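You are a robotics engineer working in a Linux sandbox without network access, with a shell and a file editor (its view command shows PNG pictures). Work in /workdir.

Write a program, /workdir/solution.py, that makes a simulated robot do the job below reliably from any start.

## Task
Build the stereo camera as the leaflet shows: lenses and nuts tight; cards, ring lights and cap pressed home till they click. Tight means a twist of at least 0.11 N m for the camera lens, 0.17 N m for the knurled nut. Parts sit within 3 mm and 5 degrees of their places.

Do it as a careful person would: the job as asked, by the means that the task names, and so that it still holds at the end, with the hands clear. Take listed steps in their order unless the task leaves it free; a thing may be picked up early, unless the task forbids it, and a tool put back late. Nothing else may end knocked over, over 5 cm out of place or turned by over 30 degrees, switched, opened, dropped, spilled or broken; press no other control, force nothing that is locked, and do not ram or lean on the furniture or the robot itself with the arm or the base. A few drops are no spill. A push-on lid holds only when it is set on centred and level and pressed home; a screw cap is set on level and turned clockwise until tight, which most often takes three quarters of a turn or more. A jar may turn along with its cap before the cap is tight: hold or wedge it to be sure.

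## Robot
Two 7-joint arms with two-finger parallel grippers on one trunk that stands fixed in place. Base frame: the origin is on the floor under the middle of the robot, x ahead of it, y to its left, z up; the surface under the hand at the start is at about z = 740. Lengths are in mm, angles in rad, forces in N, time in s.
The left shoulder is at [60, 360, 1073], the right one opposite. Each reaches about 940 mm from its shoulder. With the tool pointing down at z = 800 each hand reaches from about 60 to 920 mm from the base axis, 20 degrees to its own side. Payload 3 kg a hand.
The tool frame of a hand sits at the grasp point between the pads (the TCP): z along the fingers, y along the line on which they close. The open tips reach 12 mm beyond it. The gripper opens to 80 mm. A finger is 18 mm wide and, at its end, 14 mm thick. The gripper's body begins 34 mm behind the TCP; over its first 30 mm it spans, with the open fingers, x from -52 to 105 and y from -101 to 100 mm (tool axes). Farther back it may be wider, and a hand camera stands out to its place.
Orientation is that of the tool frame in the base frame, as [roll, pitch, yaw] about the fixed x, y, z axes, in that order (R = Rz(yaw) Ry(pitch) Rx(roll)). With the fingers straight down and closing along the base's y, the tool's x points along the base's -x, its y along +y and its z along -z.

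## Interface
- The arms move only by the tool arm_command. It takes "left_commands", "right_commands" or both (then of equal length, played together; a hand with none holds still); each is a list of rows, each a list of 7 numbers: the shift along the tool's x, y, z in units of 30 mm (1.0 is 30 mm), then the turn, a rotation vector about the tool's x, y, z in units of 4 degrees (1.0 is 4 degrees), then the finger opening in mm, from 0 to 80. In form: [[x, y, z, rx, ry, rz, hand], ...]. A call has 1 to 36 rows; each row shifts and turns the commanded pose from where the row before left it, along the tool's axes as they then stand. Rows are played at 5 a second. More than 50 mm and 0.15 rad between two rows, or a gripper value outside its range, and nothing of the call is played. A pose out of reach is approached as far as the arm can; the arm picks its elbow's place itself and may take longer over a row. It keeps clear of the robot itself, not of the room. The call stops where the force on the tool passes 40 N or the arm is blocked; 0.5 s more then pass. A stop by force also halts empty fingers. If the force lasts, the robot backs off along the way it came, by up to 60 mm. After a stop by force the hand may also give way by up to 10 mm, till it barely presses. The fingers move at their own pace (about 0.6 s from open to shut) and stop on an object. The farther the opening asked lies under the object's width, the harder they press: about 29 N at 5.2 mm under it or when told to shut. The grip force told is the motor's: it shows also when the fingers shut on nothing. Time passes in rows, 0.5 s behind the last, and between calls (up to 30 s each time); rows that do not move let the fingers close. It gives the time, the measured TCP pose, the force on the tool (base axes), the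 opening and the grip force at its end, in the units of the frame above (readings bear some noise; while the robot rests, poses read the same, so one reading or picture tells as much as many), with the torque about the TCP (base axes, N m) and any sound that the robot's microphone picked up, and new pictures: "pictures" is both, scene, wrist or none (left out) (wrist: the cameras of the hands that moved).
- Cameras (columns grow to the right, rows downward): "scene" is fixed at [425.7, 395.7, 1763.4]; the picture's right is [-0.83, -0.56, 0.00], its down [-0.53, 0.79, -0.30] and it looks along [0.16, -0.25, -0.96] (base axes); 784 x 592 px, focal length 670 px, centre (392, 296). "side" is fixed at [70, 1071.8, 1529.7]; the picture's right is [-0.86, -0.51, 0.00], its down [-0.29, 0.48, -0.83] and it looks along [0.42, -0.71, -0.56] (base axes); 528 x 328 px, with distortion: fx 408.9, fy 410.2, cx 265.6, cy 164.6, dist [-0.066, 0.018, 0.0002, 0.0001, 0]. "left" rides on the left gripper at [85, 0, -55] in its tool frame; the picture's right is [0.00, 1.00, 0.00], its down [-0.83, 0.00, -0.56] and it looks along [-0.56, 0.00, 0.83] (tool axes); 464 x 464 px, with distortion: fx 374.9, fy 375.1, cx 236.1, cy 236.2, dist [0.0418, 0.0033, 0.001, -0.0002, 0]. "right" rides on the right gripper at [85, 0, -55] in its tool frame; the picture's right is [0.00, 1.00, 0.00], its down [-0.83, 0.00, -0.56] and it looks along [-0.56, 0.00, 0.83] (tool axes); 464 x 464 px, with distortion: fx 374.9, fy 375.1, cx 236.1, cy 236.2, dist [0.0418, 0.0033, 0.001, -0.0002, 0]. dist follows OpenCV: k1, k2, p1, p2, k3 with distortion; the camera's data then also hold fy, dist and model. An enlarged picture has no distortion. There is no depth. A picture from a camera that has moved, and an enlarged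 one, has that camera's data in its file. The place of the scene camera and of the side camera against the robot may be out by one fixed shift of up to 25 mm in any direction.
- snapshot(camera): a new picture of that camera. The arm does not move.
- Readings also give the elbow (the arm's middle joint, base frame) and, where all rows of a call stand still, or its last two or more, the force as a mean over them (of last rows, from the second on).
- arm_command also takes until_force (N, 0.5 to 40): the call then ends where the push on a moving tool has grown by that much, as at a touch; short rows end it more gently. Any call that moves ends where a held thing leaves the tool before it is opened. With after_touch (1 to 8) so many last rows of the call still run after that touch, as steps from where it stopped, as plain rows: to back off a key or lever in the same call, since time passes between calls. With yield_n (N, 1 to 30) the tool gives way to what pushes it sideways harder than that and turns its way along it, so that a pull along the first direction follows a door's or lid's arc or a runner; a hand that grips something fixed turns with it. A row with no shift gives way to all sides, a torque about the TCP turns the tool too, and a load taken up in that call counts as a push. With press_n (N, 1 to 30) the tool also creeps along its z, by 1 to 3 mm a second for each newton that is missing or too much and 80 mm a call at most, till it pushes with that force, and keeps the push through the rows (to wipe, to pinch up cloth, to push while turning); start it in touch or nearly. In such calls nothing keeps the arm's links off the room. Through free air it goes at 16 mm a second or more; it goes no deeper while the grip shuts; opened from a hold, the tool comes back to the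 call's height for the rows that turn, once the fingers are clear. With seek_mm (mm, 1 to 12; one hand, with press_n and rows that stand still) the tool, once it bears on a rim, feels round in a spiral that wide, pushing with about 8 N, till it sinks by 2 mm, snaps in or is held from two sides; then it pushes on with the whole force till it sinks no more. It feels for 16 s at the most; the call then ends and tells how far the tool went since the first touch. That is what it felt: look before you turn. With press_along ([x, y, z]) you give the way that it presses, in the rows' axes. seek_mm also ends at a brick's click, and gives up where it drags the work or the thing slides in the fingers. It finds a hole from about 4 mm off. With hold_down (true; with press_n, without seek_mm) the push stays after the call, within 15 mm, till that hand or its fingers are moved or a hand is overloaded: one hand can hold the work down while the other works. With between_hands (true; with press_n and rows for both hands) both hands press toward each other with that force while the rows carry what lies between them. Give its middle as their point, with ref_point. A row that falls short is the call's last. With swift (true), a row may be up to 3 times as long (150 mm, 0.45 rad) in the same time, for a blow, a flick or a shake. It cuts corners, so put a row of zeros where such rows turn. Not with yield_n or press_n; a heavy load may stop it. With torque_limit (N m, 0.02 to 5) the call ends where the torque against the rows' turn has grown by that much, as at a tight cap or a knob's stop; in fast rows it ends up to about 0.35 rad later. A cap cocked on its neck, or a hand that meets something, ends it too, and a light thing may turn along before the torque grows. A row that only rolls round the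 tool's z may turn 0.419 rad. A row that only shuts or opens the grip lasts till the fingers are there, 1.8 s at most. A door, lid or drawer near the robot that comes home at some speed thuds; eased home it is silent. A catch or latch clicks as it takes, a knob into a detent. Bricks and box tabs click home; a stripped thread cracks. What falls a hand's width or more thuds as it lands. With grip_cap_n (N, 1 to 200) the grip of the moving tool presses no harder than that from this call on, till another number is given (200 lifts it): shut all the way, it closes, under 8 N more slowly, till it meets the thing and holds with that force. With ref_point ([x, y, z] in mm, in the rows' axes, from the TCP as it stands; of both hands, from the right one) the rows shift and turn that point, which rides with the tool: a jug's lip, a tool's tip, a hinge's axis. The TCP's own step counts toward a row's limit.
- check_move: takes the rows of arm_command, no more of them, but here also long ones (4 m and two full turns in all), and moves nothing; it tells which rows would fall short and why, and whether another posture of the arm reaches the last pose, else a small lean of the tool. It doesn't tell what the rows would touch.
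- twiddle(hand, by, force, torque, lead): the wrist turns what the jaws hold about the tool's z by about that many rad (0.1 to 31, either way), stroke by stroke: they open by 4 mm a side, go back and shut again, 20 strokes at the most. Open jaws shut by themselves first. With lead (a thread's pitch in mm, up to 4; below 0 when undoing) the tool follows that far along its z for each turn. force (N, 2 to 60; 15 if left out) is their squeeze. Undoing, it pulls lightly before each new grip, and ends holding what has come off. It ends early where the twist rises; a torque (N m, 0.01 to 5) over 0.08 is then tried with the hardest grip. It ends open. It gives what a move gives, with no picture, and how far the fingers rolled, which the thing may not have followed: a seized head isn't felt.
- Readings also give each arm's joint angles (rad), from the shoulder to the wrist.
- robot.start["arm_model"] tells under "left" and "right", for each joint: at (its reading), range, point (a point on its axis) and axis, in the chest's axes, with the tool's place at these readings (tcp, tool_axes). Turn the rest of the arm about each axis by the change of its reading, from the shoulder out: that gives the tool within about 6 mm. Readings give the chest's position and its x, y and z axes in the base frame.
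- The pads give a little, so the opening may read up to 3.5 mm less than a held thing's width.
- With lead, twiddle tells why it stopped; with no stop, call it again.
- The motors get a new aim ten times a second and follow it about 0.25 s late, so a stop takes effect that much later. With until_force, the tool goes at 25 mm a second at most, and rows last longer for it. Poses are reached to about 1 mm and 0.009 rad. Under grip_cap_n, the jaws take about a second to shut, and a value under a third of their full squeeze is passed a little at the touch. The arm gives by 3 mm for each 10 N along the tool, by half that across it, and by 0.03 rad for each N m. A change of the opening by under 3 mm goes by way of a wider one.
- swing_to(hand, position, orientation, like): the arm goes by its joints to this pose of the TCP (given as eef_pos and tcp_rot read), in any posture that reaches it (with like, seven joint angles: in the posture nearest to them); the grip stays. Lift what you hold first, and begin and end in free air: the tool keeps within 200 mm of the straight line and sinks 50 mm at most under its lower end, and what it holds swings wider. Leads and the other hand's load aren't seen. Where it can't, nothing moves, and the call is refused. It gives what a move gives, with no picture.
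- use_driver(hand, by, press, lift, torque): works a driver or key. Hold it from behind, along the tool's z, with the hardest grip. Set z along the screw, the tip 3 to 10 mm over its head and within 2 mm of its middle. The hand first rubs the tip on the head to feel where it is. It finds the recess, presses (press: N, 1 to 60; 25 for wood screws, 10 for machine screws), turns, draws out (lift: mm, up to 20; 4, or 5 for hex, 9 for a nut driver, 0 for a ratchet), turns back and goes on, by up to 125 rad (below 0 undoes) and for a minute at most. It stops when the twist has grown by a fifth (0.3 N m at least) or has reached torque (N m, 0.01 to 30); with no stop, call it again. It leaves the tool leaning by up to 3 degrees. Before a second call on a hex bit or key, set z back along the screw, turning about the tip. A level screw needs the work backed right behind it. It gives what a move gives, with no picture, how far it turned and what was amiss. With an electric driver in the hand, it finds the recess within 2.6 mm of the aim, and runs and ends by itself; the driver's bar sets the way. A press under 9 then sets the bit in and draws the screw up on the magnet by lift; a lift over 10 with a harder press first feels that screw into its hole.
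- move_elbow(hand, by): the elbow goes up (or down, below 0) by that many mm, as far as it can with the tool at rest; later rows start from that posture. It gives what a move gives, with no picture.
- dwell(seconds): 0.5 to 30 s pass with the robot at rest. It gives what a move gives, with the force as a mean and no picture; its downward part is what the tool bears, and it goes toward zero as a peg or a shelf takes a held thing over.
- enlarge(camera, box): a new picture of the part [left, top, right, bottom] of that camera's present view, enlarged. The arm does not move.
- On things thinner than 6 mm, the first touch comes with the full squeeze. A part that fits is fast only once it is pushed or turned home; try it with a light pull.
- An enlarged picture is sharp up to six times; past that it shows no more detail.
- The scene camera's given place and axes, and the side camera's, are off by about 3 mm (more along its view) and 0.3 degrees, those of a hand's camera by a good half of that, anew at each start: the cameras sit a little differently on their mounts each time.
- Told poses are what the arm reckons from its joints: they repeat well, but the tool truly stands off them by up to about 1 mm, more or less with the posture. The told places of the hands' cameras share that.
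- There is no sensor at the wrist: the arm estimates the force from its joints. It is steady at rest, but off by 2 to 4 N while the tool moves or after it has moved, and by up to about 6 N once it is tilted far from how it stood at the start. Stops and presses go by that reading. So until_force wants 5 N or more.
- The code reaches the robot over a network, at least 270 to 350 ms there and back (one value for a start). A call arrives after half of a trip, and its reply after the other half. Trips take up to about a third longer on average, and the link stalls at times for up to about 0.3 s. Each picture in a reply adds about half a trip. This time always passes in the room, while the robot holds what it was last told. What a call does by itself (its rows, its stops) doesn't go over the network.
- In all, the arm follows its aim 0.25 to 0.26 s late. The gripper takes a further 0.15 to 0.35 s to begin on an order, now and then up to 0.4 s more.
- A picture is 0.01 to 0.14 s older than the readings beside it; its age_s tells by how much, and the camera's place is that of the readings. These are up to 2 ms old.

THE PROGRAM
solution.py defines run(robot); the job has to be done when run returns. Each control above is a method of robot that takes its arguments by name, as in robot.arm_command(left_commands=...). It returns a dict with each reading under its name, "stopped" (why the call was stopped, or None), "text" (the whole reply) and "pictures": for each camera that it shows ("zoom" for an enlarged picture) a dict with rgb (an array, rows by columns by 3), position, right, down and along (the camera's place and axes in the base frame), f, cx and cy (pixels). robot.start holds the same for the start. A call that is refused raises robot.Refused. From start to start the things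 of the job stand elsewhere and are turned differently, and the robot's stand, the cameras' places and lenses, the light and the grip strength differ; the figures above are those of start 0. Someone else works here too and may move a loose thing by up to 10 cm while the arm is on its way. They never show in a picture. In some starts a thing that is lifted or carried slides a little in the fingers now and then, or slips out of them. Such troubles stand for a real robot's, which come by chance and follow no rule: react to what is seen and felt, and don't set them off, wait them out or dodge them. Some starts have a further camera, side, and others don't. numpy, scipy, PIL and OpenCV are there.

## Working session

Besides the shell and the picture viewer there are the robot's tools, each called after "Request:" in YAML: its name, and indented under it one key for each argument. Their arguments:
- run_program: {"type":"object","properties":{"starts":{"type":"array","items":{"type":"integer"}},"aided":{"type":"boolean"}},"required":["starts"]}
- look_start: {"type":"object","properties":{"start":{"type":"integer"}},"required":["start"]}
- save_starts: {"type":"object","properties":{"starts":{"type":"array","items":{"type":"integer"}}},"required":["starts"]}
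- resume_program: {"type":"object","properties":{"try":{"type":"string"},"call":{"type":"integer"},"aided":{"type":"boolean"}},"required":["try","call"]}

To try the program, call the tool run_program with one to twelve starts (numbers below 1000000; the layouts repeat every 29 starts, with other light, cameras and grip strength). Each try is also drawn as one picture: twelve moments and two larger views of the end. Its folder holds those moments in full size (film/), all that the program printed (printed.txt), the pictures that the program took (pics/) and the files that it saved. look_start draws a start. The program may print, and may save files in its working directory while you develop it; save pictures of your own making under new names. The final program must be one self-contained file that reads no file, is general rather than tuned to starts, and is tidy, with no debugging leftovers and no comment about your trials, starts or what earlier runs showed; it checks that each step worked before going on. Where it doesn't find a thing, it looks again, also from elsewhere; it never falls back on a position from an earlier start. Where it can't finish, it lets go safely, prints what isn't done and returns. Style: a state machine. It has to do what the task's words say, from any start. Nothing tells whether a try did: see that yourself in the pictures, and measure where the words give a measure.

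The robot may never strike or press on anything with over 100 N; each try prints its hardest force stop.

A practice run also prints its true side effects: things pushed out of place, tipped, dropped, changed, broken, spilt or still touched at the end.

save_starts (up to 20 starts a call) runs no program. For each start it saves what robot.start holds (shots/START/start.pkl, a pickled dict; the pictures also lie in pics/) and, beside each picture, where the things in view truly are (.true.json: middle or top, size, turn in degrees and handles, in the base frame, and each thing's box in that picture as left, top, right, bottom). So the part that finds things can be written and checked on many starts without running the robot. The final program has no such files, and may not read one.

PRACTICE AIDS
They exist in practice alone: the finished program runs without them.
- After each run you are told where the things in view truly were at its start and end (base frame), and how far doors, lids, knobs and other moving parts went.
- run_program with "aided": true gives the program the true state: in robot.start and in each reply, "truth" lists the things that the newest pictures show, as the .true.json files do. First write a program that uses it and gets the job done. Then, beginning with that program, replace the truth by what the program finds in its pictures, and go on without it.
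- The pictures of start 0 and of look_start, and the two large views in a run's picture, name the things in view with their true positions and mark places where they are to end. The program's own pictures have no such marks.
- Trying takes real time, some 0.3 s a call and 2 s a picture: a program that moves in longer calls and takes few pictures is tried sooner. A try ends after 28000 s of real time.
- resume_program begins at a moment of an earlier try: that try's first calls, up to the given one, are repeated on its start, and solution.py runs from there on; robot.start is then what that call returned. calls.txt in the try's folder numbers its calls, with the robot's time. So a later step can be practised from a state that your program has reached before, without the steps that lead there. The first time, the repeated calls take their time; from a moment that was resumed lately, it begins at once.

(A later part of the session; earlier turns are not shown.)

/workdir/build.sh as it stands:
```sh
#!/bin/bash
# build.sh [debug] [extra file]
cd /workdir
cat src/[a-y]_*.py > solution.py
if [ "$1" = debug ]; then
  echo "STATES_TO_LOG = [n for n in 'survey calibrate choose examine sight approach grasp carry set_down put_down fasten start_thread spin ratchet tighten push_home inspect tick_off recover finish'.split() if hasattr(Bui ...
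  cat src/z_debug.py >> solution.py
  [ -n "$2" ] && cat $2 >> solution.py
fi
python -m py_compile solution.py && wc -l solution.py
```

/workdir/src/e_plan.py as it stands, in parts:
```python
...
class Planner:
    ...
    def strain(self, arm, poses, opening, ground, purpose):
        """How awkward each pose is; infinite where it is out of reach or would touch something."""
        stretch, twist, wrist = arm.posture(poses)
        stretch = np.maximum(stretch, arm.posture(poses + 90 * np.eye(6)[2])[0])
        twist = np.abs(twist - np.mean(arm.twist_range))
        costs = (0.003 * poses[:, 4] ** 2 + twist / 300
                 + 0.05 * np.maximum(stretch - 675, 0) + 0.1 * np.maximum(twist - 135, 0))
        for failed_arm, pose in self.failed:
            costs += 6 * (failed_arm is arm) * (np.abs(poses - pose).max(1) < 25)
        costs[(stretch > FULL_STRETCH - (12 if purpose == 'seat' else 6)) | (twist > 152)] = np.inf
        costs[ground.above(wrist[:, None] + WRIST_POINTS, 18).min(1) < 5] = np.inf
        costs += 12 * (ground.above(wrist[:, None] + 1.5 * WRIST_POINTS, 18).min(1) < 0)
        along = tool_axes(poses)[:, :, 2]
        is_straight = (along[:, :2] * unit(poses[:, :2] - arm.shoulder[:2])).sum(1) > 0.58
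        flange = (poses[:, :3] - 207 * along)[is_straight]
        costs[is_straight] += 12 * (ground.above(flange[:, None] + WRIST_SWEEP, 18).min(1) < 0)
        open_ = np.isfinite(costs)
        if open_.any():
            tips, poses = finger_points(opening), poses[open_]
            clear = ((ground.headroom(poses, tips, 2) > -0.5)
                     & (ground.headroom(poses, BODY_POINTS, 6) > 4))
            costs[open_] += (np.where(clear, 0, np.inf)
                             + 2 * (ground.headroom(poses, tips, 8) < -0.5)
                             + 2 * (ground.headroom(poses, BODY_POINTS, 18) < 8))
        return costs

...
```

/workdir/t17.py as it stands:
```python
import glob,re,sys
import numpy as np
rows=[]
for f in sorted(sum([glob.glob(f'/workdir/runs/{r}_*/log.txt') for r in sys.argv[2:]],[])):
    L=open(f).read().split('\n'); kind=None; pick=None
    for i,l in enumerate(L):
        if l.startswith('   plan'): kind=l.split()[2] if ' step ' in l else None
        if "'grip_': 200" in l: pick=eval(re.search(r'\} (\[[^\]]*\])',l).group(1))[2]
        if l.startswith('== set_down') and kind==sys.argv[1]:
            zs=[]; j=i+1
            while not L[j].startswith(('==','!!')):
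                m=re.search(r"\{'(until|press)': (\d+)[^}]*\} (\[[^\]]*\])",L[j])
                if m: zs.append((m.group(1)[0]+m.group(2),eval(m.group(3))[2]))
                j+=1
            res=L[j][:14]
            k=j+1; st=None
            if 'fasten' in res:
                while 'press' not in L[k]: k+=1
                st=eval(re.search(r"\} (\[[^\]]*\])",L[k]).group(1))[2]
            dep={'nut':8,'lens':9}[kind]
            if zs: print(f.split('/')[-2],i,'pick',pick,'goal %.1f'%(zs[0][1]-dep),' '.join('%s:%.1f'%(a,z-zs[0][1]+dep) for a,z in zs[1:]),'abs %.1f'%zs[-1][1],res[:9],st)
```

```bash
cd /workdir && export OMP_NUM_THREADS=1 && head -12 dev.py; sed -i 's/costs += 12 \* (ground.above(wrist/costs += 0 * (ground.above(wrist/' src/e_plan.py && ./build.sh debug && (timeout 500 python t5.py 0 1 2 3 4 5 6 7 8 9 > /tmp/a0.txt 2>&1 & timeout 500 python t5.py 10 11 12 13 14 15 16 17 18 19 > /tmp/b0.txt 2>&1; wait); sed -i 's/costs += 0 \* (ground.above(wrist/costs += 12 * (ground.above(wrist/' src/e_plan.py; diff <(cat /tmp/a0.txt /tmp/b0.txt | sed 's/ [0-9]*s / /') <(cat /tmp/a.txt /tmp/b.txt| sed 's/ [0-9]*s / /'); ./build.sh debug
```

```text
import pickle,sys,glob,time
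import numpy as np,cv2
from mont import mont
for f in sorted(glob.glob('/workdir/src/[a-y]_*.py')): exec(compile(open(f).read(),f,'exec'))
NAME={'camera base':'base','camera cube':'cube','pattern projector':'projector','camera hood':'hood','lens filter':'filter','image card':'green card','power card':'blue card','camera lens':'lens','knurled nut':'nut','ring light':'ring light','projector cap':'cap'}
def from_truth(t): return standing(NAME[t['name']],t['centre'][0],t['centre'][1],t['yaw'],t['foot_top_z'][0])
def R5(q): return Rotation.from_euler('ZXY',[q[3],0,180+q[4]],degrees=True).as_matrix()
def dataset(s):
    d=pickle.load(open('/workdir/runs/009_start%s/data.pkl'%s,'rb'))
    things=[from_truth(t) for t in d['truth'].values()]
    return things,[(tag,h,View(p,Thing('hand',np.array(q[:3]),R5(q),fingers(80,1)+HAND_BODY[:1]))) for tag,h,q,p in d['pics']]
def overlay(view,groups,scene,k=1,text=''):
2417 solution.py
2417 solution.py
```

```bash
cd /workdir && export OMP_NUM_THREADS=1; timeout 550 python fake.py 2 drop:3,move:filter 2>&1 | tail -15; tail -3 /tmp/fk2/log.txt
```

```text
Setback: the projector has left the fingers
Setback: the filter is not where it was thought to be
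seated 15 t 915.3000000000412
== finish 911.5 15
   . 403 915.3 r 12  [420.1, -570.0, 1040.0] F [0, 0, 0] Tz 0 w 37.0 0 q [0.0, 0.0, 0.0, 0.0, 0.0, 0.0, -0.5] 
end 915.3 15
```

Request:
run_program:
  starts: [186,192,180,187,205,208,210,211,212,217,218,222]
  aided: true

```text
start 186: the program ran to its end; ended at 1088 s after 397 calls; force stops 0; side effects: none; picture: runs/030_start186/film.png
truly, at the start (base frame, mm): camera base middle [603.0, 144.0, 752.0], turned -78.0 degrees; camera cube middle [730.0, 557.0, 759.0], turned -139.0 degrees; camera cube middle [620.0, 529.0, 759.0], turned 55.0 degrees; pattern projector middle [790.0, 507.0, 771.0], turned -126.0 degrees; camera hood middle [737.0, 93.0, 782.0], turned -98.0 degrees; lens filter middle [601.0, -304.0, 747.0], turned 175.0 degrees; lens filter middle [837.0, 59.0, 747.0], turned -157.0 degrees; image card middle [725.0, 410.0, 769.0], turned -90.0 degrees; power card middle [725.0, 470.0, 769.0], turned -90.0 degrees; camera lens middle [699.0, -150.0, 755.0], turned -83.0 degrees; camera lens middle [748.0, -235.0, 755.0], turned -31.0 degrees; knurled nut middle [474.0, 140.0, 748.0], turned 129.0 degrees; ring light middle [792.0, -130.0, 749.0], turned -115.0 degrees; knurled nut middle [691.0, 351.0, 748.0], turned -178.0 degrees; ring light middle [511.0, -119.0, 749.0], turned 92.0 degrees; projector cap middle [484.0, 51.0, 747.0], turned 50.0 degrees
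truly, at the end (base frame, mm): camera base middle [601.0, 145.0, 752.0], turned -80.0 degrees; camera cube middle [615.0, 71.0, 771.0], turned -169.0 degrees; camera cube middle [588.0, 219.0, 771.0], turned 10.0 degrees; pattern projector middle [601.0, 145.0, 783.0], turned 100.0 degrees; camera hood middle [601.0, 146.0, 794.0], turned -80.0 degrees; lens filter middle [588.0, 220.0, 837.0], turned -130.0 degrees; lens filter middle [614.0, 72.0, 837.0], turned 146.0 degrees; image card middle [595.0, 183.0, 776.0], turned -80.0 degrees; power card middle [608.0, 108.0, 776.0], turned -80.0 degrees; camera lens middle [588.0, 219.0, 801.0], turned -17.0 degrees; camera lens middle [615.0, 71.0, 801.0], turned 36.0 degrees; knurled nut middle [626.0, 7.0, 765.0], turned 176.0 degrees; ring light middle [614.0, 72.0, 839.0], turned -90.0 degrees; knurled nut middle [576.0, 283.0, 765.0], turned 163.0 degrees; ring light middle [588.0, 220.0, 839.0], turned 118.0 degrees; projector cap middle [601.0, 146.0, 838.0], turned -29.0 degrees
Setback: the fingers did not get hold of the filter
Setback: the filter is not where it was thought to be

start 192: the program ran to its end; ended at 1322 s after 488 calls; force stops 0; side effects: none; picture: runs/030_start192/film.png
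truly, at the start (base frame, mm): camera base middle [613.0, -29.0, 752.0], turned -95.0 degrees; camera cube middle [607.0, 249.0, 759.0], turned -26.0 degrees; camera cube middle [835.0, 184.0, 759.0], turned 31.0 degrees; pattern projector middle [830.0, 328.0, 771.0], turned -153.0 degrees; camera hood middle [711.0, 42.0, 782.0], turned -91.0 degrees; lens filter middle [507.0, -236.0, 747.0], turned 113.0 degrees; lens filter middle [819.0, 56.0, 747.0], turned 57.0 degrees; image card middle [725.0, 310.0, 769.0], turned -90.0 degrees; power card middle [725.0, 370.0, 769.0], turned -90.0 degrees; camera lens middle [613.0, -267.0, 755.0], turned -102.0 degrees; camera lens middle [497.0, -83.0, 755.0], turned 99.0 degrees; knurled nut middle [614.0, 169.0, 748.0], turned 106.0 degrees; ring light middle [811.0, -117.0, 749.0], turned 79.0 degrees; knurled nut middle [621.0, 325.0, 748.0], turned 31.0 degrees; ring light middle [741.0, -291.0, 749.0], turned 123.0 degrees; projector cap middle [800.0, -29.0, 747.0], turned 0.0 degrees
truly, at the end (base frame, mm): camera base middle [613.0, -27.0, 752.0], turned -97.0 degrees; camera cube middle [604.0, -101.0, 771.0], turned -97.0 degrees; camera cube middle [622.0, 48.0, 771.0], turned -7.0 degrees; pattern projector middle [614.0, -26.0, 783.0], turned 83.0 degrees; camera hood middle [613.0, -26.0, 794.0], turned -97.0 degrees; lens filter middle [623.0, 48.0, 837.0], turned 135.0 degrees; lens filter middle [604.0, -101.0, 837.0], turned 5.0 degrees; image card middle [618.0, 11.0, 776.0], turned -97.0 degrees; power card middle [608.0, -64.0, 776.0], turned -97.0 degrees; camera lens middle [622.0, 48.0, 801.0], turned -38.0 degrees; camera lens middle [604.0, -101.0, 801.0], turned 148.0 degrees;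 knurled nut middle [630.0, 112.0, 765.0], turned 78.0 degrees; ring light middle [604.0, -100.0, 839.0], turned 116.0 degrees; knurled nut middle [596.0, -166.0, 765.0], turned -1.0 degrees; ring light middle [623.0, 48.0, 839.0], turned 160.0 degrees; projector cap middle [613.0, -26.0, 838.0], turned 38.0 degrees
Setback: the nut does not get tight
Setback: the fingers did not get hold of the nut

start 180: the program ran to its end; ended at 1074 s after 380 calls; force stops 0; side effects: none; picture: runs/030_start180/film.png
truly, at the start (base frame, mm): camera base middle [716.0, 170.0, 752.0], turned -178.0 degrees; camera cube middle [514.0, 407.0, 759.0], turned 66.0 degrees; camera cube middle [601.0, 447.0, 759.0], turned -44.0 degrees; pattern projector middle [643.0, 344.0, 771.0], turned 155.0 degrees; camera hood middle [817.0, -89.0, 782.0], turned 99.0 degrees; lens filter middle [488.0, 7.0, 747.0], turned 92.0 degrees; lens filter middle [616.0, -167.0, 747.0], turned -4.0 degrees; image card middle [725.0, 360.0, 769.0], turned -90.0 degrees; power card middle [725.0, 420.0, 769.0], turned -90.0 degrees; camera lens middle [551.0, -66.0, 755.0], turned -111.0 degrees; camera lens middle [550.0, -283.0, 755.0], turned 61.0 degrees; knurled nut middle [584.0, 506.0, 748.0], turned 40.0 degrees; ring light middle [630.0, -65.0, 749.0], turned 41.0 degrees; knurled nut middle [674.0, 273.0, 748.0], turned 1.0 degrees; ring light middle [704.0, -332.0, 749.0], turned 106.0 degrees; projector cap middle [477.0, -165.0, 747.0], turned -136.0 degrees
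truly, at the end (base frame, mm): camera base middle [555.0, 185.0, 752.0], turned 93.0 degrees; camera cube middle [551.0, 260.0, 771.0], turned 3.0 degrees; camera cube middle [559.0, 110.0, 771.0], turned -87.0 degrees; pattern projector middle [555.0, 185.0, 783.0], turned 93.0 degrees; camera hood middle [555.0, 185.0, 794.0], turned -87.0 degrees; lens filter middle [550.0, 260.0, 837.0], turned 115.0 degrees; lens filter middle [560.0, 111.0, 837.0], turned 29.0 degrees; image card middle [557.0, 147.0, 776.0], turned -87.0 degrees; power card middle [553.0, 223.0, 776.0], turned -87.0 degrees; camera lens middle [559.0, 110.0, 801.0], turned -53.0 degrees; camera lens middle [551.0, 260.0, 801.0], turned 135.0 degrees; knurled nut middle [562.0, 45.0, 765.0], turned -4.0 degrees; ring light middle [551.0, 260.0, 839.0], turned 59.0 degrees; knurled nut middle [547.0, 325.0, 765.0], turned 74.0 degrees; ring light middle [560.0, 110.0, 839.0], turned 140.0 degrees; projector cap middle [555.0, 185.0, 838.0], turned -102.0 degrees
Setback: the fingers did not get hold of the filter

start 187: the program ran to its end; ended at 1159 s after 447 calls; force stops 0; side effects: none; picture: runs/030_start187/film.png
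truly, at the start (base frame, mm): camera base middle [588.0, 37.0, 752.0], turned -73.0 degrees; camera cube middle [533.0, 345.0, 759.0], turned -87.0 degrees; camera cube middle [819.0, 274.0, 759.0], turned -100.0 degrees; pattern projector middle [714.0, 124.0, 771.0], turned -157.0 degrees; camera hood middle [776.0, 54.0, 782.0], turned -90.0 degrees; lens filter middle [726.0, -139.0, 747.0], turned 22.0 degrees; lens filter middle [556.0, -443.0, 747.0], turned 48.0 degrees; image card middle [725.0, 310.0, 769.0], turned -90.0 degrees; power card middle [725.0, 370.0, 769.0], turned -90.0 degrees; camera lens middle [468.0, 58.0, 755.0], turned 142.0 degrees; camera lens middle [600.0, -178.0, 755.0], turned 15.0 degrees; knurled nut middle [643.0, 283.0, 748.0], turned -122.0 degrees; ring light middle [543.0, -297.0, 749.0], turned -143.0 degrees; knurled nut middle [574.0, 242.0, 748.0], turned 130.0 degrees; ring light middle [715.0, -352.0, 749.0], turned -94.0 degrees; projector cap middle [786.0, -146.0, 747.0], turned 147.0 degrees
truly, at the end (base frame, mm): camera base middle [588.0, 39.0, 752.0], turned -74.0 degrees; camera cube middle [567.0, 111.0, 771.0], turned -74.0 degrees; camera cube middle [608.0, -33.0, 771.0], turned -164.0 degrees; pattern projector middle [588.0, 39.0, 783.0], turned -74.0 degrees; camera hood middle [588.0, 40.0, 794.0], turned -74.0 degrees; lens filter middle [568.0, 112.0, 837.0], turned 52.0 degrees; lens filter middle [609.0, -32.0, 837.0], turned 93.0 degrees; image card middle [578.0, 76.0, 776.0], turned 106.0 degrees; power card middle [598.0, 3.0, 776.0], turned 106.0 degrees; camera lens middle [608.0, -33.0, 801.0], turned -159.0 degrees; camera lens middle [567.0, 111.0, 801.0], turned 88.0 degrees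; knurled nut middle [550.0, 174.0, 765.0], turned -144.0 degrees; ring light middle [609.0, -32.0, 839.0], turned -128.0 degrees; knurled nut middle [626.0, -95.0, 765.0], turned -84.0 degrees; ring light middle [568.0, 113.0, 839.0], turned -49.0 degrees; projector cap middle [588.0, 40.0, 838.0], turned 162.0 degrees
Setback: the projector has left the fingers
Setback: the cube has left the fingers
Setback: the cube has left the fingers

start 205: the program ran to its end; ended at 979 s after 337 calls; force stops 0; side effects: none; picture: runs/030_start205/film.png
truly, at the start (base frame, mm): camera base middle [703.0, 86.0, 752.0], turned -89.0 degrees; camera cube middle [531.0, 439.0, 759.0], turned -112.0 degrees; camera cube middle [557.0, 523.0, 759.0], turned 86.0 degrees; pattern projector middle [741.0, 450.0, 771.0], turned -24.0 degrees; camera hood middle [847.0, 64.0, 782.0], turned -91.0 degrees; lens filter middle [569.0, -230.0, 747.0], turned -91.0 degrees; lens filter middle [550.0, -300.0, 747.0], turned -125.0 degrees; image card middle [775.0, 310.0, 769.0], turned -90.0 degrees; power card middle [775.0, 370.0, 769.0], turned -90.0 degrees; camera lens middle [541.0, -55.0, 755.0], turned -29.0 degrees; camera lens middle [508.0, -214.0, 755.0], turned -115.0 degrees; knurled nut middle [837.0, 401.0, 748.0], turned -95.0 degrees; ring light middle [762.0, -423.0, 749.0], turned 72.0 degrees; knurled nut middle [612.0, 341.0, 748.0], turned -93.0 degrees; ring light middle [775.0, -268.0, 749.0], turned 12.0 degrees; projector cap middle [685.0, -223.0, 747.0], turned 111.0 degrees
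truly, at the end (base frame, mm): camera base middle [705.0, 87.0, 752.0], turned -90.0 degrees; camera cube middle [705.0, 162.0, 771.0], turned 180.0 degrees; camera cube middle [705.0, 12.0, 771.0], turned 0.0 degrees; pattern projector middle [705.0, 87.0, 783.0], turned -90.0 degrees; camera hood middle [705.0, 88.0, 794.0], turned -91.0 degrees; lens filter middle [706.0, 163.0, 837.0], turned -74.0 degrees; lens filter middle [705.0, 13.0, 837.0], turned -95.0 degrees; image card middle [705.0, 125.0, 776.0], turned -90.0 degrees; power card middle [705.0, 49.0, 776.0], turned -90.0 degrees; camera lens middle [705.0, 162.0, 801.0], turned 42.0 degrees; camera lens middle [705.0, 12.0, 801.0], turned -58.0 degrees; knurled nut middle [706.0, 227.0, 765.0], turned -159.0 degrees; ring light middle [704.0, 13.0, 839.0], turned 86.0 degrees; knurled nut middle [704.0, -53.0, 765.0], turned -105.0 degrees; ring light middle [706.0, 163.0, 839.0], turned 42.0 degrees; projector cap middle [705.0, 88.0, 838.0], turned 156.0 degrees

start 208: the program ran to its end; ended at 1159 s after 433 calls; force stops 0; side effects: none; picture: runs/030_start208/film.png
truly, at the start (base frame, mm): camera base middle [640.0, 46.0, 752.0], turned 82.0 degrees; camera cube middle [778.0, 406.0, 759.0], turned 46.0 degrees; camera cube middle [915.0, 325.0, 759.0], turned -58.0 degrees; pattern projector middle [682.0, 251.0, 771.0], turned -87.0 degrees; camera hood middle [841.0, 36.0, 782.0], turned -97.0 degrees; lens filter middle [616.0, -188.0, 747.0], turned 40.0 degrees; lens filter middle [738.0, 3.0, 747.0], turned 10.0 degrees; image card middle [825.0, 260.0, 769.0], turned -90.0 degrees; power card middle [825.0, 320.0, 769.0], turned -90.0 degrees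; camera lens middle [800.0, -221.0, 755.0], turned -117.0 degrees; camera lens middle [586.0, -406.0, 755.0], turned -70.0 degrees; knurled nut middle [877.0, 420.0, 748.0], turned -68.0 degrees; ring light middle [735.0, -242.0, 749.0], turned -3.0 degrees; knurled nut middle [679.0, 369.0, 748.0], turned -94.0 degrees; ring light middle [781.0, -326.0, 749.0], turned -88.0 degrees; projector cap middle [856.0, -396.0, 747.0], turned 87.0 degrees
truly, at the end (base frame, mm): camera base middle [639.0, 46.0, 752.0], turned 82.0 degrees; camera cube middle [627.0, -28.0, 771.0], turned -8.0 degrees; camera cube middle [650.0, 120.0, 771.0], turned -8.0 degrees; pattern projector middle [639.0, 46.0, 783.0], turned -98.0 degrees; camera hood middle [638.0, 46.0, 794.0], turned -98.0 degrees; lens filter middle [627.0, -29.0, 837.0], turned 61.0 degrees; lens filter middle [650.0, 120.0, 837.0], turned 54.0 degrees; image card middle [633.0, 9.0, 776.0], turned -99.0 degrees; power card middle [644.0, 84.0, 776.0], turned -98.0 degrees; camera lens middle [627.0, -28.0, 801.0], turned -55.0 degrees; camera lens middle [650.0, 120.0, 801.0], turned 7.0 degrees; knurled nut middle [659.0, 185.0, 765.0], turned -145.0 degrees; ring light middle [649.0, 120.0, 839.0], turned 18.0 degrees; knurled nut middle [618.0, -92.0, 765.0], turned 74.0 degrees; ring light middle [628.0, -29.0, 839.0], turned -52.0 degrees; projector cap middle [638.0, 46.0, 838.0], turned 153.0 degrees
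Setback: the fingers did not get hold of the filter
Setback: the base is not where it was

start 210: the program ran to its end; ended at 1194 s after 443 calls; force stops 0; side effects: none; picture: runs/030_start210/film.png
truly, at the start (base frame, mm): camera base middle [660.0, 54.0, 752.0], turned -89.0 degrees; camera cube middle [604.0, 290.0, 759.0], turned -105.0 degrees; camera cube middle [571.0, 488.0, 759.0], turned 50.0 degrees; pattern projector middle [715.0, 515.0, 771.0], turned 26.0 degrees; camera hood middle [778.0, 35.0, 782.0], turned 90.0 degrees; lens filter middle [552.0, -128.0, 747.0], turned -41.0 degrees; lens filter middle [573.0, -437.0, 747.0], turned -26.0 degrees; image card middle [775.0, 260.0, 769.0], turned -90.0 degrees; power card middle [775.0, 320.0, 769.0], turned -90.0 degrees; camera lens middle [775.0, -258.0, 755.0], turned 79.0 degrees; camera lens middle [886.0, -179.0, 755.0], turned -160.0 degrees; knurled nut middle [888.0, 264.0, 748.0], turned 127.0 degrees; ring light middle [903.0, -278.0, 749.0], turned -75.0 degrees; knurled nut middle [665.0, 373.0, 748.0], turned -158.0 degrees; ring light middle [641.0, -314.0, 749.0], turned 106.0 degrees; projector cap middle [818.0, -194.0, 747.0], turned -99.0 degrees
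truly, at the end (base frame, mm): camera base middle [661.0, 53.0, 752.0], turned -90.0 degrees; camera cube middle [662.0, -22.0, 771.0], turned 180.0 degrees; camera cube middle [661.0, 128.0, 771.0], turned 0.0 degrees; pattern projector middle [661.0, 53.0, 783.0], turned -90.0 degrees; camera hood middle [661.0, 54.0, 794.0], turned 90.0 degrees; lens filter middle [661.0, 128.0, 837.0], turned -12.0 degrees; lens filter middle [661.0, -21.0, 837.0], turned 20.0 degrees; image card middle [661.0, 91.0, 776.0], turned -89.0 degrees; power card middle [661.0, 15.0, 776.0], turned -89.0 degrees; camera lens middle [661.0, 128.0, 801.0], turned 152.0 degrees; camera lens middle [662.0, -22.0, 801.0], turned -148.0 degrees; knurled nut middle [662.0, -87.0, 765.0], turned 176.0 degrees; ring light middle [661.0, -21.0, 839.0], turned -15.0 degrees; knurled nut middle [661.0, 193.0, 765.0], turned 139.0 degrees; ring light middle [661.0, 129.0, 839.0], turned 151.0 degrees; projector cap middle [661.0, 54.0, 838.0], turned -68.0 degrees
Setback: the fingers did not get hold of the cube
Setback: the ring light has left the fingers

start 211: the program ran to its end; ended at 1086 s after 395 calls; force stops 1, the hardest at 40 N; side effects: none; picture: runs/030_start211/film.png
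truly, at the start (base frame, mm): camera base middle [614.0, -142.0, 752.0], turned -94.0 degrees; camera cube middle [624.0, 348.0, 759.0], turned -110.0 degrees; camera cube middle [520.0, 47.0, 759.0], turned -130.0 degrees; pattern projector middle [538.0, 282.0, 771.0], turned 38.0 degrees; camera hood middle [771.0, 80.0, 782.0], turned 78.0 degrees; lens filter middle [510.0, -438.0, 747.0], turned 97.0 degrees; lens filter middle [552.0, -381.0, 747.0], turned -16.0 degrees; image card middle [725.0, 260.0, 769.0], turned -90.0 degrees; power card middle [725.0, 320.0, 769.0], turned -90.0 degrees; camera lens middle [782.0, -344.0, 755.0], turned -113.0 degrees; camera lens middle [745.0, -226.0, 755.0], turned 177.0 degrees; knurled nut middle [522.0, 170.0, 748.0], turned 152.0 degrees; ring light middle [507.0, -53.0, 749.0], turned 25.0 degrees; knurled nut middle [735.0, 405.0, 748.0], turned 177.0 degrees; ring light middle [808.0, -280.0, 749.0], turned 178.0 degrees; projector cap middle [699.0, -347.0, 747.0], turned -3.0 degrees
truly, at the end (base frame, mm): camera base middle [615.0, -140.0, 752.0], turned -95.0 degrees; camera cube middle [621.0, -65.0, 771.0], turned 174.0 degrees; camera cube middle [608.0, -215.0, 771.0], turned -95.0 degrees; pattern projector middle [615.0, -140.0, 783.0], turned 85.0 degrees; camera hood middle [614.0, -139.0, 794.0], turned 85.0 degrees; lens filter middle [608.0, -213.0, 837.0], turned 122.0 degrees; lens filter middle [622.0, -65.0, 837.0], turned 8.0 degrees; image card middle [618.0, -102.0, 776.0], turned -95.0 degrees; power card middle [611.0, -178.0, 777.0], turned 85.0 degrees; camera lens middle [621.0, -65.0, 801.0], turned -49.0 degrees; camera lens middle [608.0, -215.0, 801.0], turned -148.0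 degrees; knurled nut middle [602.0, -279.0, 765.0], turned 163.0 degrees; ring light middle [607.0, -214.0, 839.0], turned 65.0 degrees; knurled nut middle [628.0, 0.0, 765.0], turned 84.0 degrees; ring light middle [621.0, -64.0, 839.0], turned -142.0 degrees; projector cap middle [614.0, -139.0, 838.0], turned 37.0 degrees
Setback: the left arm was stopped in row 7 (left hand): the force on the tool passed its limit at 40 N (the readings are from after the stop)
Setback: the fingers did not get hold of the nut
Setback: the nut is not where it was thought to be

start 212: the program ran to its end; ended at 1053 s after 392 calls; force stops 0; side effects: none; picture: runs/030_start212/film.png
truly, at the start (base frame, mm): camera base middle [727.0, 103.0, 752.0], turned -89.0 degrees; camera cube middle [509.0, 408.0, 759.0], turned 62.0 degrees; camera cube middle [635.0, 236.0, 759.0], turned 81.0 degrees; pattern projector middle [568.0, 277.0, 771.0], turned 129.0 degrees; camera hood middle [870.0, 221.0, 782.0], turned -95.0 degrees; lens filter middle [755.0, -116.0, 747.0], turned 58.0 degrees; lens filter middle [665.0, -158.0, 747.0], turned -170.0 degrees; image card middle [775.0, 410.0, 769.0], turned -90.0 degrees; power card middle [775.0, 470.0, 769.0], turned -90.0 degrees; camera lens middle [548.0, -296.0, 755.0], turned 178.0 degrees; camera lens middle [806.0, 12.0, 755.0], turned 153.0 degrees; knurled nut middle [523.0, 500.0, 748.0], turned 107.0 degrees; ring light middle [563.0, 49.0, 749.0], turned -155.0 degrees; knurled nut middle [714.0, 326.0, 748.0], turned -62.0 degrees; ring light middle [591.0, -121.0, 749.0], turned -137.0 degrees; projector cap middle [686.0, -280.0, 747.0], turned -56.0 degrees
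truly, at the end (base frame, mm): camera base middle [726.0, 103.0, 752.0], turned -91.0 degrees; camera cube middle [726.0, 178.0, 771.0], turned -1.0 degrees; camera cube middle [725.0, 28.0, 771.0], turned 89.0 degrees; pattern projector middle [726.0, 103.0, 783.0], turned 89.0 degrees; camera hood middle [726.0, 104.0, 794.0], turned -90.0 degrees; lens filter middle [726.0, 29.0, 837.0], turned 73.0 degrees; lens filter middle [728.0, 179.0, 837.0], turned -171.0 degrees; image card middle [726.0, 141.0, 776.0], turned -91.0 degrees; power card middle [726.0, 65.0, 776.0], turned -91.0 degrees; camera lens middle [726.0, 178.0, 801.0], turned -82.0 degrees; camera lens middle [725.0, 28.0, 801.0], turned 118.0 degrees; knurled nut middle [725.0, -37.0, 765.0], turned 87.0 degrees; ring light middle [727.0, 179.0, 839.0], turned -156.0 degrees; knurled nut middle [727.0, 243.0, 765.0], turned -130.0 degrees; ring light middle [726.0, 29.0, 839.0], turned -122.0 degrees; projector cap middle [726.0, 104.0, 838.0], turned -26.0 degrees
Setback: the fingers did not get hold of the hood

start 217: the program ran to its end; ended at 1810 s after 782 calls; force stops 0; side effects: none; picture: runs/030_start217/film.png
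truly, at the start (base frame, mm): camera base middle [583.0, 170.0, 752.0], turned 93.0 degrees; camera cube middle [520.0, 418.0, 759.0], turned 84.0 degrees; camera cube middle [692.0, 305.0, 759.0], turned 39.0 degrees; pattern projector middle [798.0, 539.0, 771.0], turned 107.0 degrees; camera hood middle [776.0, 114.0, 782.0], turned -88.0 degrees; lens filter middle [843.0, -302.0, 747.0], turned -88.0 degrees; lens filter middle [762.0, -258.0, 747.0], turned 18.0 degrees; image card middle [775.0, 360.0, 769.0], turned -90.0 degrees; power card middle [775.0, 420.0, 769.0], turned -90.0 degrees; camera lens middle [650.0, -196.0, 755.0], turned 18.0 degrees; camera lens middle [673.0, -53.0, 755.0], turned -68.0 degrees; knurled nut middle [690.0, 365.0, 748.0], turned -13.0 degrees; ring light middle [891.0, 130.0, 749.0], turned 156.0 degrees; knurled nut middle [860.0, 219.0, 748.0], turned -76.0 degrees; ring light middle [748.0, -187.0, 749.0], turned -96.0 degrees; projector cap middle [620.0, -137.0, 747.0], turned -126.0 degrees
truly, at the end (base frame, mm): camera base middle [584.0, 168.0, 752.0], turned 93.0 degrees; camera cube middle [580.0, 243.0, 771.0], turned 3.0 degrees; camera cube middle [588.0, 93.0, 771.0], turned 3.0 degrees; pattern projector middle [584.0, 168.0, 783.0], turned 93.0 degrees; camera hood middle [584.0, 167.0, 794.0], turned -87.0 degrees; lens filter middle [580.0, 243.0, 837.0], turned -39.0 degrees; lens filter middle [588.0, 93.0, 837.0], turned 50.0 degrees; image card middle [585.0, 130.0, 776.0], turned -87.0 degrees; power card middle [582.0, 206.0, 776.0], turned -87.0 degrees; camera lens middle [588.0, 93.0, 801.0], turned 76.0 degrees; camera lens middle [580.0, 243.0, 801.0], turned 6.0 degrees; knurled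 nut middle [590.0, 28.0, 765.0], turned -6.0 degrees; ring light middle [580.0, 242.0, 839.0], turned -98.0 degrees; knurled nut middle [577.0, 308.0, 765.0], turned -120.0 degrees; ring light middle [588.0, 92.0, 839.0], turned -63.0 degrees; projector cap middle [579.0, 174.0, 842.0], turned -93.0 degrees
Setback: the cap is not where it was thought to be
Setback: the cap is not where it was thought to be
Setback: the cap is not where it was thought to be
Setback: the cap is not where it was thought to be
Setback: the cap is not where it was thought to be
Setback: the cap is not where it was thought to be
Setback: the cap is not where it was thought to be
Setback: the cap is not where it was thought to be
Setback: the cap is not where it was thought to be
Setback: the cap is not where it was thought to be
Setback: there is no way to fetch a cap
Setback: there is no way to fetch a cap
Not done: cap

start 218: the program ran to its end; ended at 1095 s after 396 calls; force stops 0; side effects: none; picture: runs/030_start218/film.png
truly, at the start (base frame, mm): camera base middle [685.0, 78.0, 752.0], turned 92.0 degrees; camera cube middle [845.0, 264.0, 759.0], turned -154.0 degrees; camera cube middle [606.0, 180.0, 759.0], turned 22.0 degrees; pattern projector middle [652.0, 351.0, 771.0], turned 61.0 degrees; camera hood middle [867.0, -53.0, 782.0], turned 91.0 degrees; lens filter middle [678.0, -312.0, 747.0], turned -87.0 degrees; lens filter middle [750.0, -248.0, 747.0], turned 61.0 degrees; image card middle [775.0, 260.0, 769.0], turned -90.0 degrees; power card middle [775.0, 320.0, 769.0], turned -90.0 degrees; camera lens middle [550.0, 30.0, 755.0], turned 160.0 degrees; camera lens middle [621.0, -269.0, 755.0], turned 93.0 degrees; knurled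 nut middle [722.0, 418.0, 748.0], turned 136.0 degrees; ring light middle [627.0, -452.0, 749.0], turned 102.0 degrees; knurled nut middle [528.0, 95.0, 748.0], turned 125.0 degrees; ring light middle [779.0, -105.0, 749.0], turned -10.0 degrees; projector cap middle [667.0, -168.0, 747.0], turned 155.0 degrees
truly, at the end (base frame, mm): camera base middle [688.0, 78.0, 752.0], turned 90.0 degrees; camera cube middle [689.0, 153.0, 771.0], turned 90.0 degrees; camera cube middle [687.0, 3.0, 771.0], turned -1.0 degrees; pattern projector middle [688.0, 78.0, 783.0], turned 90.0 degrees; camera hood middle [689.0, 77.0, 794.0], turned 89.0 degrees; lens filter middle [687.0, 3.0, 837.0], turned -58.0 degrees; lens filter middle [690.0, 152.0, 837.0], turned 60.0 degrees; image card middle [687.0, 40.0, 776.0], turned -90.0 degrees; power card middle [688.0, 116.0, 776.0], turned -91.0 degrees; camera lens middle [689.0, 153.0, 801.0], turned -161.0 degrees; camera lens middle [687.0, 3.0, 801.0], turned 140.0 degrees; knurled nut middle [689.0, 218.0, 765.0], turned 10.0 degrees; ring light middle [688.0, 3.0, 839.0], turned 146.0 degrees; knurled nut middle [687.0, -62.0, 765.0], turned 169.0 degrees; ring light middle [689.0, 152.0, 839.0], turned -40.0 degrees; projector cap middle [689.0, 77.0, 838.0], turned -161.0 degrees
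Setback: the lens is not where it was thought to be
Setback: the nut has left the fingers

start 222: the program ran to its end; ended at 1132 s after 418 calls; force stops 0; side effects: none; picture: runs/030_start222/film.png
truly, at the start (base frame, mm): camera base middle [624.0, 138.0, 752.0], turned 91.0 degrees; camera cube middle [514.0, 9.0, 759.0], turned -67.0 degrees; camera cube middle [534.0, 326.0, 759.0], turned 139.0 degrees; pattern projector middle [480.0, 384.0, 771.0], turned -136.0 degrees; camera hood middle [764.0, 178.0, 782.0], turned -103.0 degrees; lens filter middle [691.0, -69.0, 747.0], turned 177.0 degrees; lens filter middle [736.0, -239.0, 747.0], turned -5.0 degrees; image card middle [725.0, 360.0, 769.0], turned -90.0 degrees; power card middle [725.0, 420.0, 769.0], turned -90.0 degrees; camera lens middle [832.0, -117.0, 755.0], turned 83.0 degrees; camera lens middle [645.0, -182.0, 755.0], turned -21.0 degrees; knurled nut middle [581.0, 488.0, 748.0], turned -143.0 degrees; ring light middle [806.0, -29.0, 749.0], turned 71.0 degrees; knurled nut middle [483.0, 174.0, 748.0], turned 119.0 degrees; ring light middle [491.0, -153.0, 749.0], turned 12.0 degrees; projector cap middle [568.0, -117.0, 747.0], turned 33.0 degrees
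truly, at the end (base frame, mm): camera base middle [625.0, 136.0, 752.0], turned 91.0 degrees; camera cube middle [626.0, 61.0, 771.0], turned 1.0 degrees; camera cube middle [623.0, 211.0, 771.0], turned 91.0 degrees; pattern projector middle [625.0, 136.0, 783.0], turned -89.0 degrees; camera hood middle [624.0, 135.0, 794.0], turned -89.0 degrees; lens filter middle [622.0, 209.0, 837.0], turned -152.0 degrees; lens filter middle [626.0, 61.0, 837.0], turned 10.0 degrees; image card middle [625.0, 98.0, 776.0], turned -89.0 degrees; power card middle [624.0, 174.0, 776.0], turned -89.0 degrees; camera lens middle [623.0, 211.0, 801.0], turned -130.0 degrees; camera lens middle [626.0, 61.0, 801.0], turned 40.0 degrees; knurled nut middle [622.0, 276.0, 765.0], turned 154.0 degrees; ring light middle [622.0, 210.0, 839.0], turned 130.0 degrees; knurled nut middle [628.0, -4.0, 765.0], turned 144.0 degrees; ring light middle [626.0, 60.0, 839.0], turned 39.0 degrees; projector cap middle [624.0, 135.0, 838.0], turned 34.0 degrees
Setback: the nut has left the fingers
Setback: the ring light has left the fingers
Setback: the ring light has left the fingers
```

```bash
cd /workdir && grep -n -E "^(R |!!|end|   (plan|identify|likeliest))" runs/030_start217/log.txt | tail -42 | cut -c1-200
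```

```text
780:!! examine Setback the cap is not where it was thought to be 
800:   likeliest cap 6 merit 0.22 [992.0, 140.0, 769.9] truth [579.0, 174.0, 842.0] yaw -93.0 tilt 17 foot 828.0
821:   likeliest cap 14 merit 0.22 [580.0, 172.0, 843.75] truth [579.0, 174.0, 842.0] yaw -93.0 tilt 17 foot 828.0
838:   identify cap sure 0.36 [580.5, 174.79, 841.62] lean 16 guess [580.0, 172.0, 843.75] truth [579.0, 174.0, 842.0] yaw -93.0 tilt 17 foot 828.0
839:!! examine Setback the cap is not where it was thought to be 
859:   likeliest cap 6 merit 0.21 [992.0, 140.0, 769.9] truth [579.0, 174.0, 842.0] yaw -93.0 tilt 17 foot 828.0
880:   likeliest cap 14 merit 0.20 [992.0, 140.0, 769.9] truth [579.0, 174.0, 842.0] yaw -93.0 tilt 17 foot 828.0
893:   identify cap sure 0.21 [989.43, 149.41, 766.19] lean 40 guess [992.0, 140.0, 769.9] truth [579.0, 174.0, 842.0] yaw -93.0 tilt 17 foot 828.0
894:!! examine Setback the cap is not where it was thought to be 
914:   likeliest cap 6 merit 0.18 [984.0, 176.0, 758.65] truth [579.0, 174.0, 842.0] yaw -93.0 tilt 17 foot 828.0
935:   likeliest cap 14 merit 0.15 [984.0, 176.0, 758.65] truth [579.0, 174.0, 842.0] yaw -93.0 tilt 17 foot 828.0
948:   identify cap sure 0.25 [985.28, 173.68, 759.86] lean 109 guess [984.0, 176.0, 758.65] truth [579.0, 174.0, 842.0] yaw -93.0 tilt 17 foot 828.0
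949:!! examine Setback the cap is not where it was thought to be 
969:   likeliest cap 6 merit 0.15 [984.0, 236.0, 781.15] truth [579.0, 174.0, 842.0] yaw -93.0 tilt 17 foot 828.0
990:   likeliest cap 14 merit 0.15 [1068.0, -56.0, 848.65] truth [579.0, 174.0, 842.0] yaw -93.0 tilt 17 foot 828.0
1002:   identify cap sure 0.45 [1061.39, -38.93, 863.09] lean 120 guess [1068.0, -56.0, 848.65] truth [579.0, 174.0, 842.0] yaw -93.0 tilt 17 foot 828.0
1003:!! examine Setback the cap is not where it was thought to be 
1024:   likeliest cap 6 merit 0.16 [984.0, 236.0, 781.15] truth [579.0, 174.0, 842.0] yaw -93.0 tilt 17 foot 828.0
1047:   likeliest cap 14 merit 0.14 [1056.0, 32.0, 848.65] truth [579.0, 174.0, 842.0] yaw -93.0 tilt 17 foot 828.0
1060:   identify cap sure 0.39 [1018.63, 47.49, 790.08] lean 111 guess [1056.0, 32.0, 848.65] truth [579.0, 174.0, 842.0] yaw -93.0 tilt 17 foot 828.0
1061:!! examine Setback the cap is not where it was thought to be 
1081:   likeliest cap 6 merit 0.16 [984.0, 236.0, 781.15] truth [579.0, 174.0, 842.0] yaw -93.0 tilt 17 foot 828.0
1102:   likeliest cap 14 merit 0.13 [984.0, 236.0, 781.15] truth [579.0, 174.0, 842.0] yaw -93.0 tilt 17 foot 828.0
1115:   identify cap sure 0.29 [989.08, 247.07, 775.86] lean 117 guess [984.0, 236.0, 781.15] truth [579.0, 174.0, 842.0] yaw -93.0 tilt 17 foot 828.0
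1116:!! examine Setback the cap is not where it was thought to be 
1136:   likeliest cap 6 merit 0.11 [592.0, 308.0, 764.97] truth [579.0, 174.0, 842.0] yaw -93.0 tilt 17 foot 828.0
1157:   likeliest cap 14 merit 0.10 [1036.0, 168.0, 848.65] truth [579.0, 174.0, 842.0] yaw -93.0 tilt 17 foot 828.0
1170:   identify cap sure 0.29 [1037.71, 162.51, 869.08] lean 90 guess [1036.0, 168.0, 848.65] truth [579.0, 174.0, 842.0] yaw -93.0 tilt 17 foot 828.0
1171:!! examine Setback the cap is not where it was thought to be 
1191:   likeliest cap 6 merit 0.12 [596.0, 304.0, 764.97] truth [579.0, 174.0, 842.0] yaw -93.0 tilt 17 foot 828.0
1212:   likeliest cap 14 merit 0.09 [1016.0, 44.0, 792.4] truth [579.0, 174.0, 842.0] yaw -93.0 tilt 17 foot 828.0
1225:   identify cap sure 0.48 [1010.29, 51.42, 792.6] lean 42 guess [1016.0, 44.0, 792.4] truth [579.0, 174.0, 842.0] yaw -93.0 tilt 17 foot 828.0
1226:!! examine Setback the cap is not where it was thought to be 
1246:   likeliest cap 6 merit 0.10 [1028.0, -56.0, 781.15] truth [579.0, 174.0, 842.0] yaw -93.0 tilt 17 foot 828.0
1267:   likeliest cap 14 merit 0.10 [1028.0, -56.0, 781.15] truth [579.0, 174.0, 842.0] yaw -93.0 tilt 17 foot 828.0
1279:   identify cap sure 0.93 [1031.7, -55.56, 782.15] lean 150 guess [1028.0, -56.0, 781.15] truth [579.0, 174.0, 842.0] yaw -93.0 tilt 17 foot 828.0
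1281:!! choose Setback there is no way to fetch a cap 
1302:   likeliest cap 6 merit 0.10 [1028.0, -56.0, 781.15] truth [579.0, 174.0, 842.0] yaw -93.0 tilt 17 foot 828.0
1323:   likeliest cap 14 merit 0.10 [1028.0, -56.0, 781.15] truth [579.0, 174.0, 842.0] yaw -93.0 tilt 17 foot 828.0
1335:   identify cap sure 0.57 [1027.41, -56.7, 785.6] lean 34 guess [1028.0, -56.0, 781.15] truth [579.0, 174.0, 842.0] yaw -93.0 tilt 17 foot 828.0
1337:!! choose Setback there is no way to fetch a cap 
1338:end 1809.0 14
```

```bash
cd /workdir && export OMP_NUM_THREADS=1; python t18.py nut 030; python t17.py nut 030 | cut -c1-120; grep -n -E "^(!!|   (identify|likeliest))" runs/030_start{211,192,208,218}/log.txt | cut -c6-220
```

```text
030_start180 [-35, -29]
030_start186 [-26, -38]
030_start187 [-25, -30]
030_start192 [-38, -26]
030_start205 [-32, -30]
030_start208 [-22, -27]
030_start210 [-31, -28]
030_start211 [-35, -25]
030_start212 [-34, -37]
030_start217 [-27, -35]
030_start218 [-33, -35]
030_start222 [-51]
030_start180 432 pick 756.9 goal 780.1 u6:-0.8 abs 779.3 == fasten 779.1
030_start180 524 pick 756.7 goal 780.0 u6:0.0 abs 780.0 == fasten 779.9
030_start186 402 pick 756.0 goal 779.6 u6:-0.6 abs 779.0 == fasten 778.9
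030_start186 465 pick 758.0 goal 780.8 u6:-0.9 abs 779.9 == fasten 779.6
030_start187 550 pick 756.5 goal 780.0 u6:-0.8 abs 779.2 == fasten 779.0
030_start187 624 pick 756.6 goal 779.7 u6:-0.5 abs 779.2 == fasten 779.0
030_start192 402 pick 758.0 goal 781.4 u6:-0.8 abs 780.6 == fasten 780.3
030_start192 690 pick 758.0 goal 781.6 u6:-0.9 abs 780.7 == fasten 780.4
030_start205 397 pick 757.4 goal 780.2 u6:-0.2 abs 780.0 == fasten 779.7
030_start205 488 pick 758.0 goal 781.2 u6:-0.5 abs 780.7 == fasten 780.5
030_start208 489 pick 756.8 goal 780.0 u6:-0.5 abs 779.5 == fasten 779.2
030_start208 552 pick 756.4 goal 780.2 u6:-1.3 abs 778.9 == fasten 778.7
030_start210 528 pick 757.5 goal 781.4 u6:-0.9 abs 780.5 == fasten 780.3
030_start210 620 pick 757.3 goal 780.1 u6:0.1 abs 780.2 == fasten 780.0
030_start211 374 pick 757.6 goal 780.8 u6:1.4 abs 782.2 !! set_do None
030_start211 396 pick 757.6 goal 755.0 u6:2.7 abs 757.7 == put_do None
030_start211 448 pick 757.1 goal 780.0 u6:1.9 u12:1.5 p3:-0.4 abs 779.6 == fasten 779.4
030_start211 595 pick 757.8 goal 780.9 u6:-0.2 abs 780.7 == fasten 780.4
030_start212 497 pick 756.8 goal 779.2 u6:0.6 abs 779.8 == fasten 779.6
030_start212 585 pick 756.5 goal 779.0 u6:0.6 abs 779.6 == fasten 779.4
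030_start217 401 pick 756.4 goal 779.6 u6:-0.2 abs 779.4 == fasten 779.1
030_start217 470 pick 758.3 goal 781.1 u6:-0.3 abs 780.8 == fasten 780.5
030_start218 440 pick 756.7 goal 780.5 u6:-1.1 abs 779.4 == fasten 779.0
030_start218 581 pick 756.9 goal 779.8 u6:0.0 abs 779.8 == fasten 779.6
030_start222 399 pick 757.5 goal 785.9  abs 793.9 !! set_do None
030_start222 512 pick 757.6 goal 780.0 u6:2.5 u12:0.6 abs 780.6 == fasten 780.3
030_start211/log.txt:380:!! set_down Setback the left arm was stopped in row 7 (left hand): the force on the tool passed its limit at 40 N (the readings are from after the stop) 
030_start211/log.txt:503:!! grasp Setback the fingers did not get hold of the nut 
030_start211/log.txt:537:   identify nut sure 0.00 [527.01, 169.47, 755.5] lean 90 guess [522.4, 171.14, 748.0] truth [581.0, 241.0, 748.0] yaw 142.0 tilt 0 foot 740.0
030_start211/log.txt:538:!! examine Setback the nut is not where it was thought to be 
030_start211/log.txt:570:   identify nut sure 0.86 [581.78, 241.85, 748.1] lean 0 guess [581.65, 242.45, 748.0] truth [581.0, 241.0, 748.0] yaw 142.0 tilt 0 foot 740.0
030_start192/log.txt:467:!! tighten Setback the nut does not get tight 
030_start192/log.txt:502:   identify nut sure 0.79 [627.92, 111.19, 765.47] lean 0 guess [627.44, 110.25, 764.91] truth [627.0, 110.0, 765.0] yaw 85.0 tilt 0 foot 757.0
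030_start192/log.txt:608:!! grasp Setback the fingers did not get hold of the nut 
030_start192/log.txt:640:   identify nut sure 0.86 [536.87, -91.48, 748.1] lean 0 guess [508.2, -151.69, 748.0] truth [536.0, -92.0, 748.0] yaw -35.0 tilt 0 foot 740.0
030_start208/log.txt:321:   identify lens sure 0.90 [628.61, -27.87, 800.39] lean 0 guess [629.2, -27.48, 800.66] truth [629.0, -28.0, 801.0] yaw -54.0 tilt 0 foot 785.0
030_start208/log.txt:379:   identify lens sure 0.97 [650.7, 121.46, 800.65] lean 0 guess [651.74, 120.5, 800.5] truth [651.0, 120.0, 801.0] yaw 8.0 tilt 0 foot 785.0
030_start208/log.txt:644:!! grasp Setback the fingers did not get hold of the filter 
030_start208/log.txt:678:   identify filter sure 0.98 [803.04, -44.21, 747.1] lean 0 guess [737.42, 3.78, 747.1] truth [803.0, -45.0, 747.0] yaw 10.0 tilt 0 foot 740.0
030_start208/log.txt:793:!! inspect Setback the base is not where it was 
030_start208/log.txt:830:   identify ring light sure 0.99 [649.08, 121.09, 839.73] lean 0 guess [649.3, 119.9, 839.02] truth [650.0, 120.0, 839.0] yaw 18.0 tilt 0 foot 830.0
030_start218/log.txt:232:!! approach Setback the lens is not where it was thought to be 
030_start218/log.txt:264:   identify lens sure 0.75 [603.15, -182.8, 755.65] lean 0 guess [602.77, -182.44, 755.65] truth [604.0, -183.0, 755.0] yaw 91.0 tilt 0 foot 740.0
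030_start218/log.txt:496:!! carry Setback the nut has left the fingers 
030_start218/log.txt:516:   likeliest nut 6 merit 0.73 [676.0, 220.0, 764.89] truth [677.0, 222.0, 768.0] yaw 67.0 tilt 34 foot 754.0
030_start218/log.txt:532:   identify nut sure 0.59 [677.15, 220.96, 768.45] lean 33 guess [676.0, 220.0, 764.89] truth [677.0, 222.0, 768.0] yaw 67.0 tilt 34 foot 754.0
030_start218/log.txt:559:   identify nut sure 0.78 [657.48, 312.53, 748.1] lean 0 guess [659.48, 312.22, 748.1] truth [658.0, 313.0, 748.0] yaw 69.0 tilt 0 foot 740.0
```

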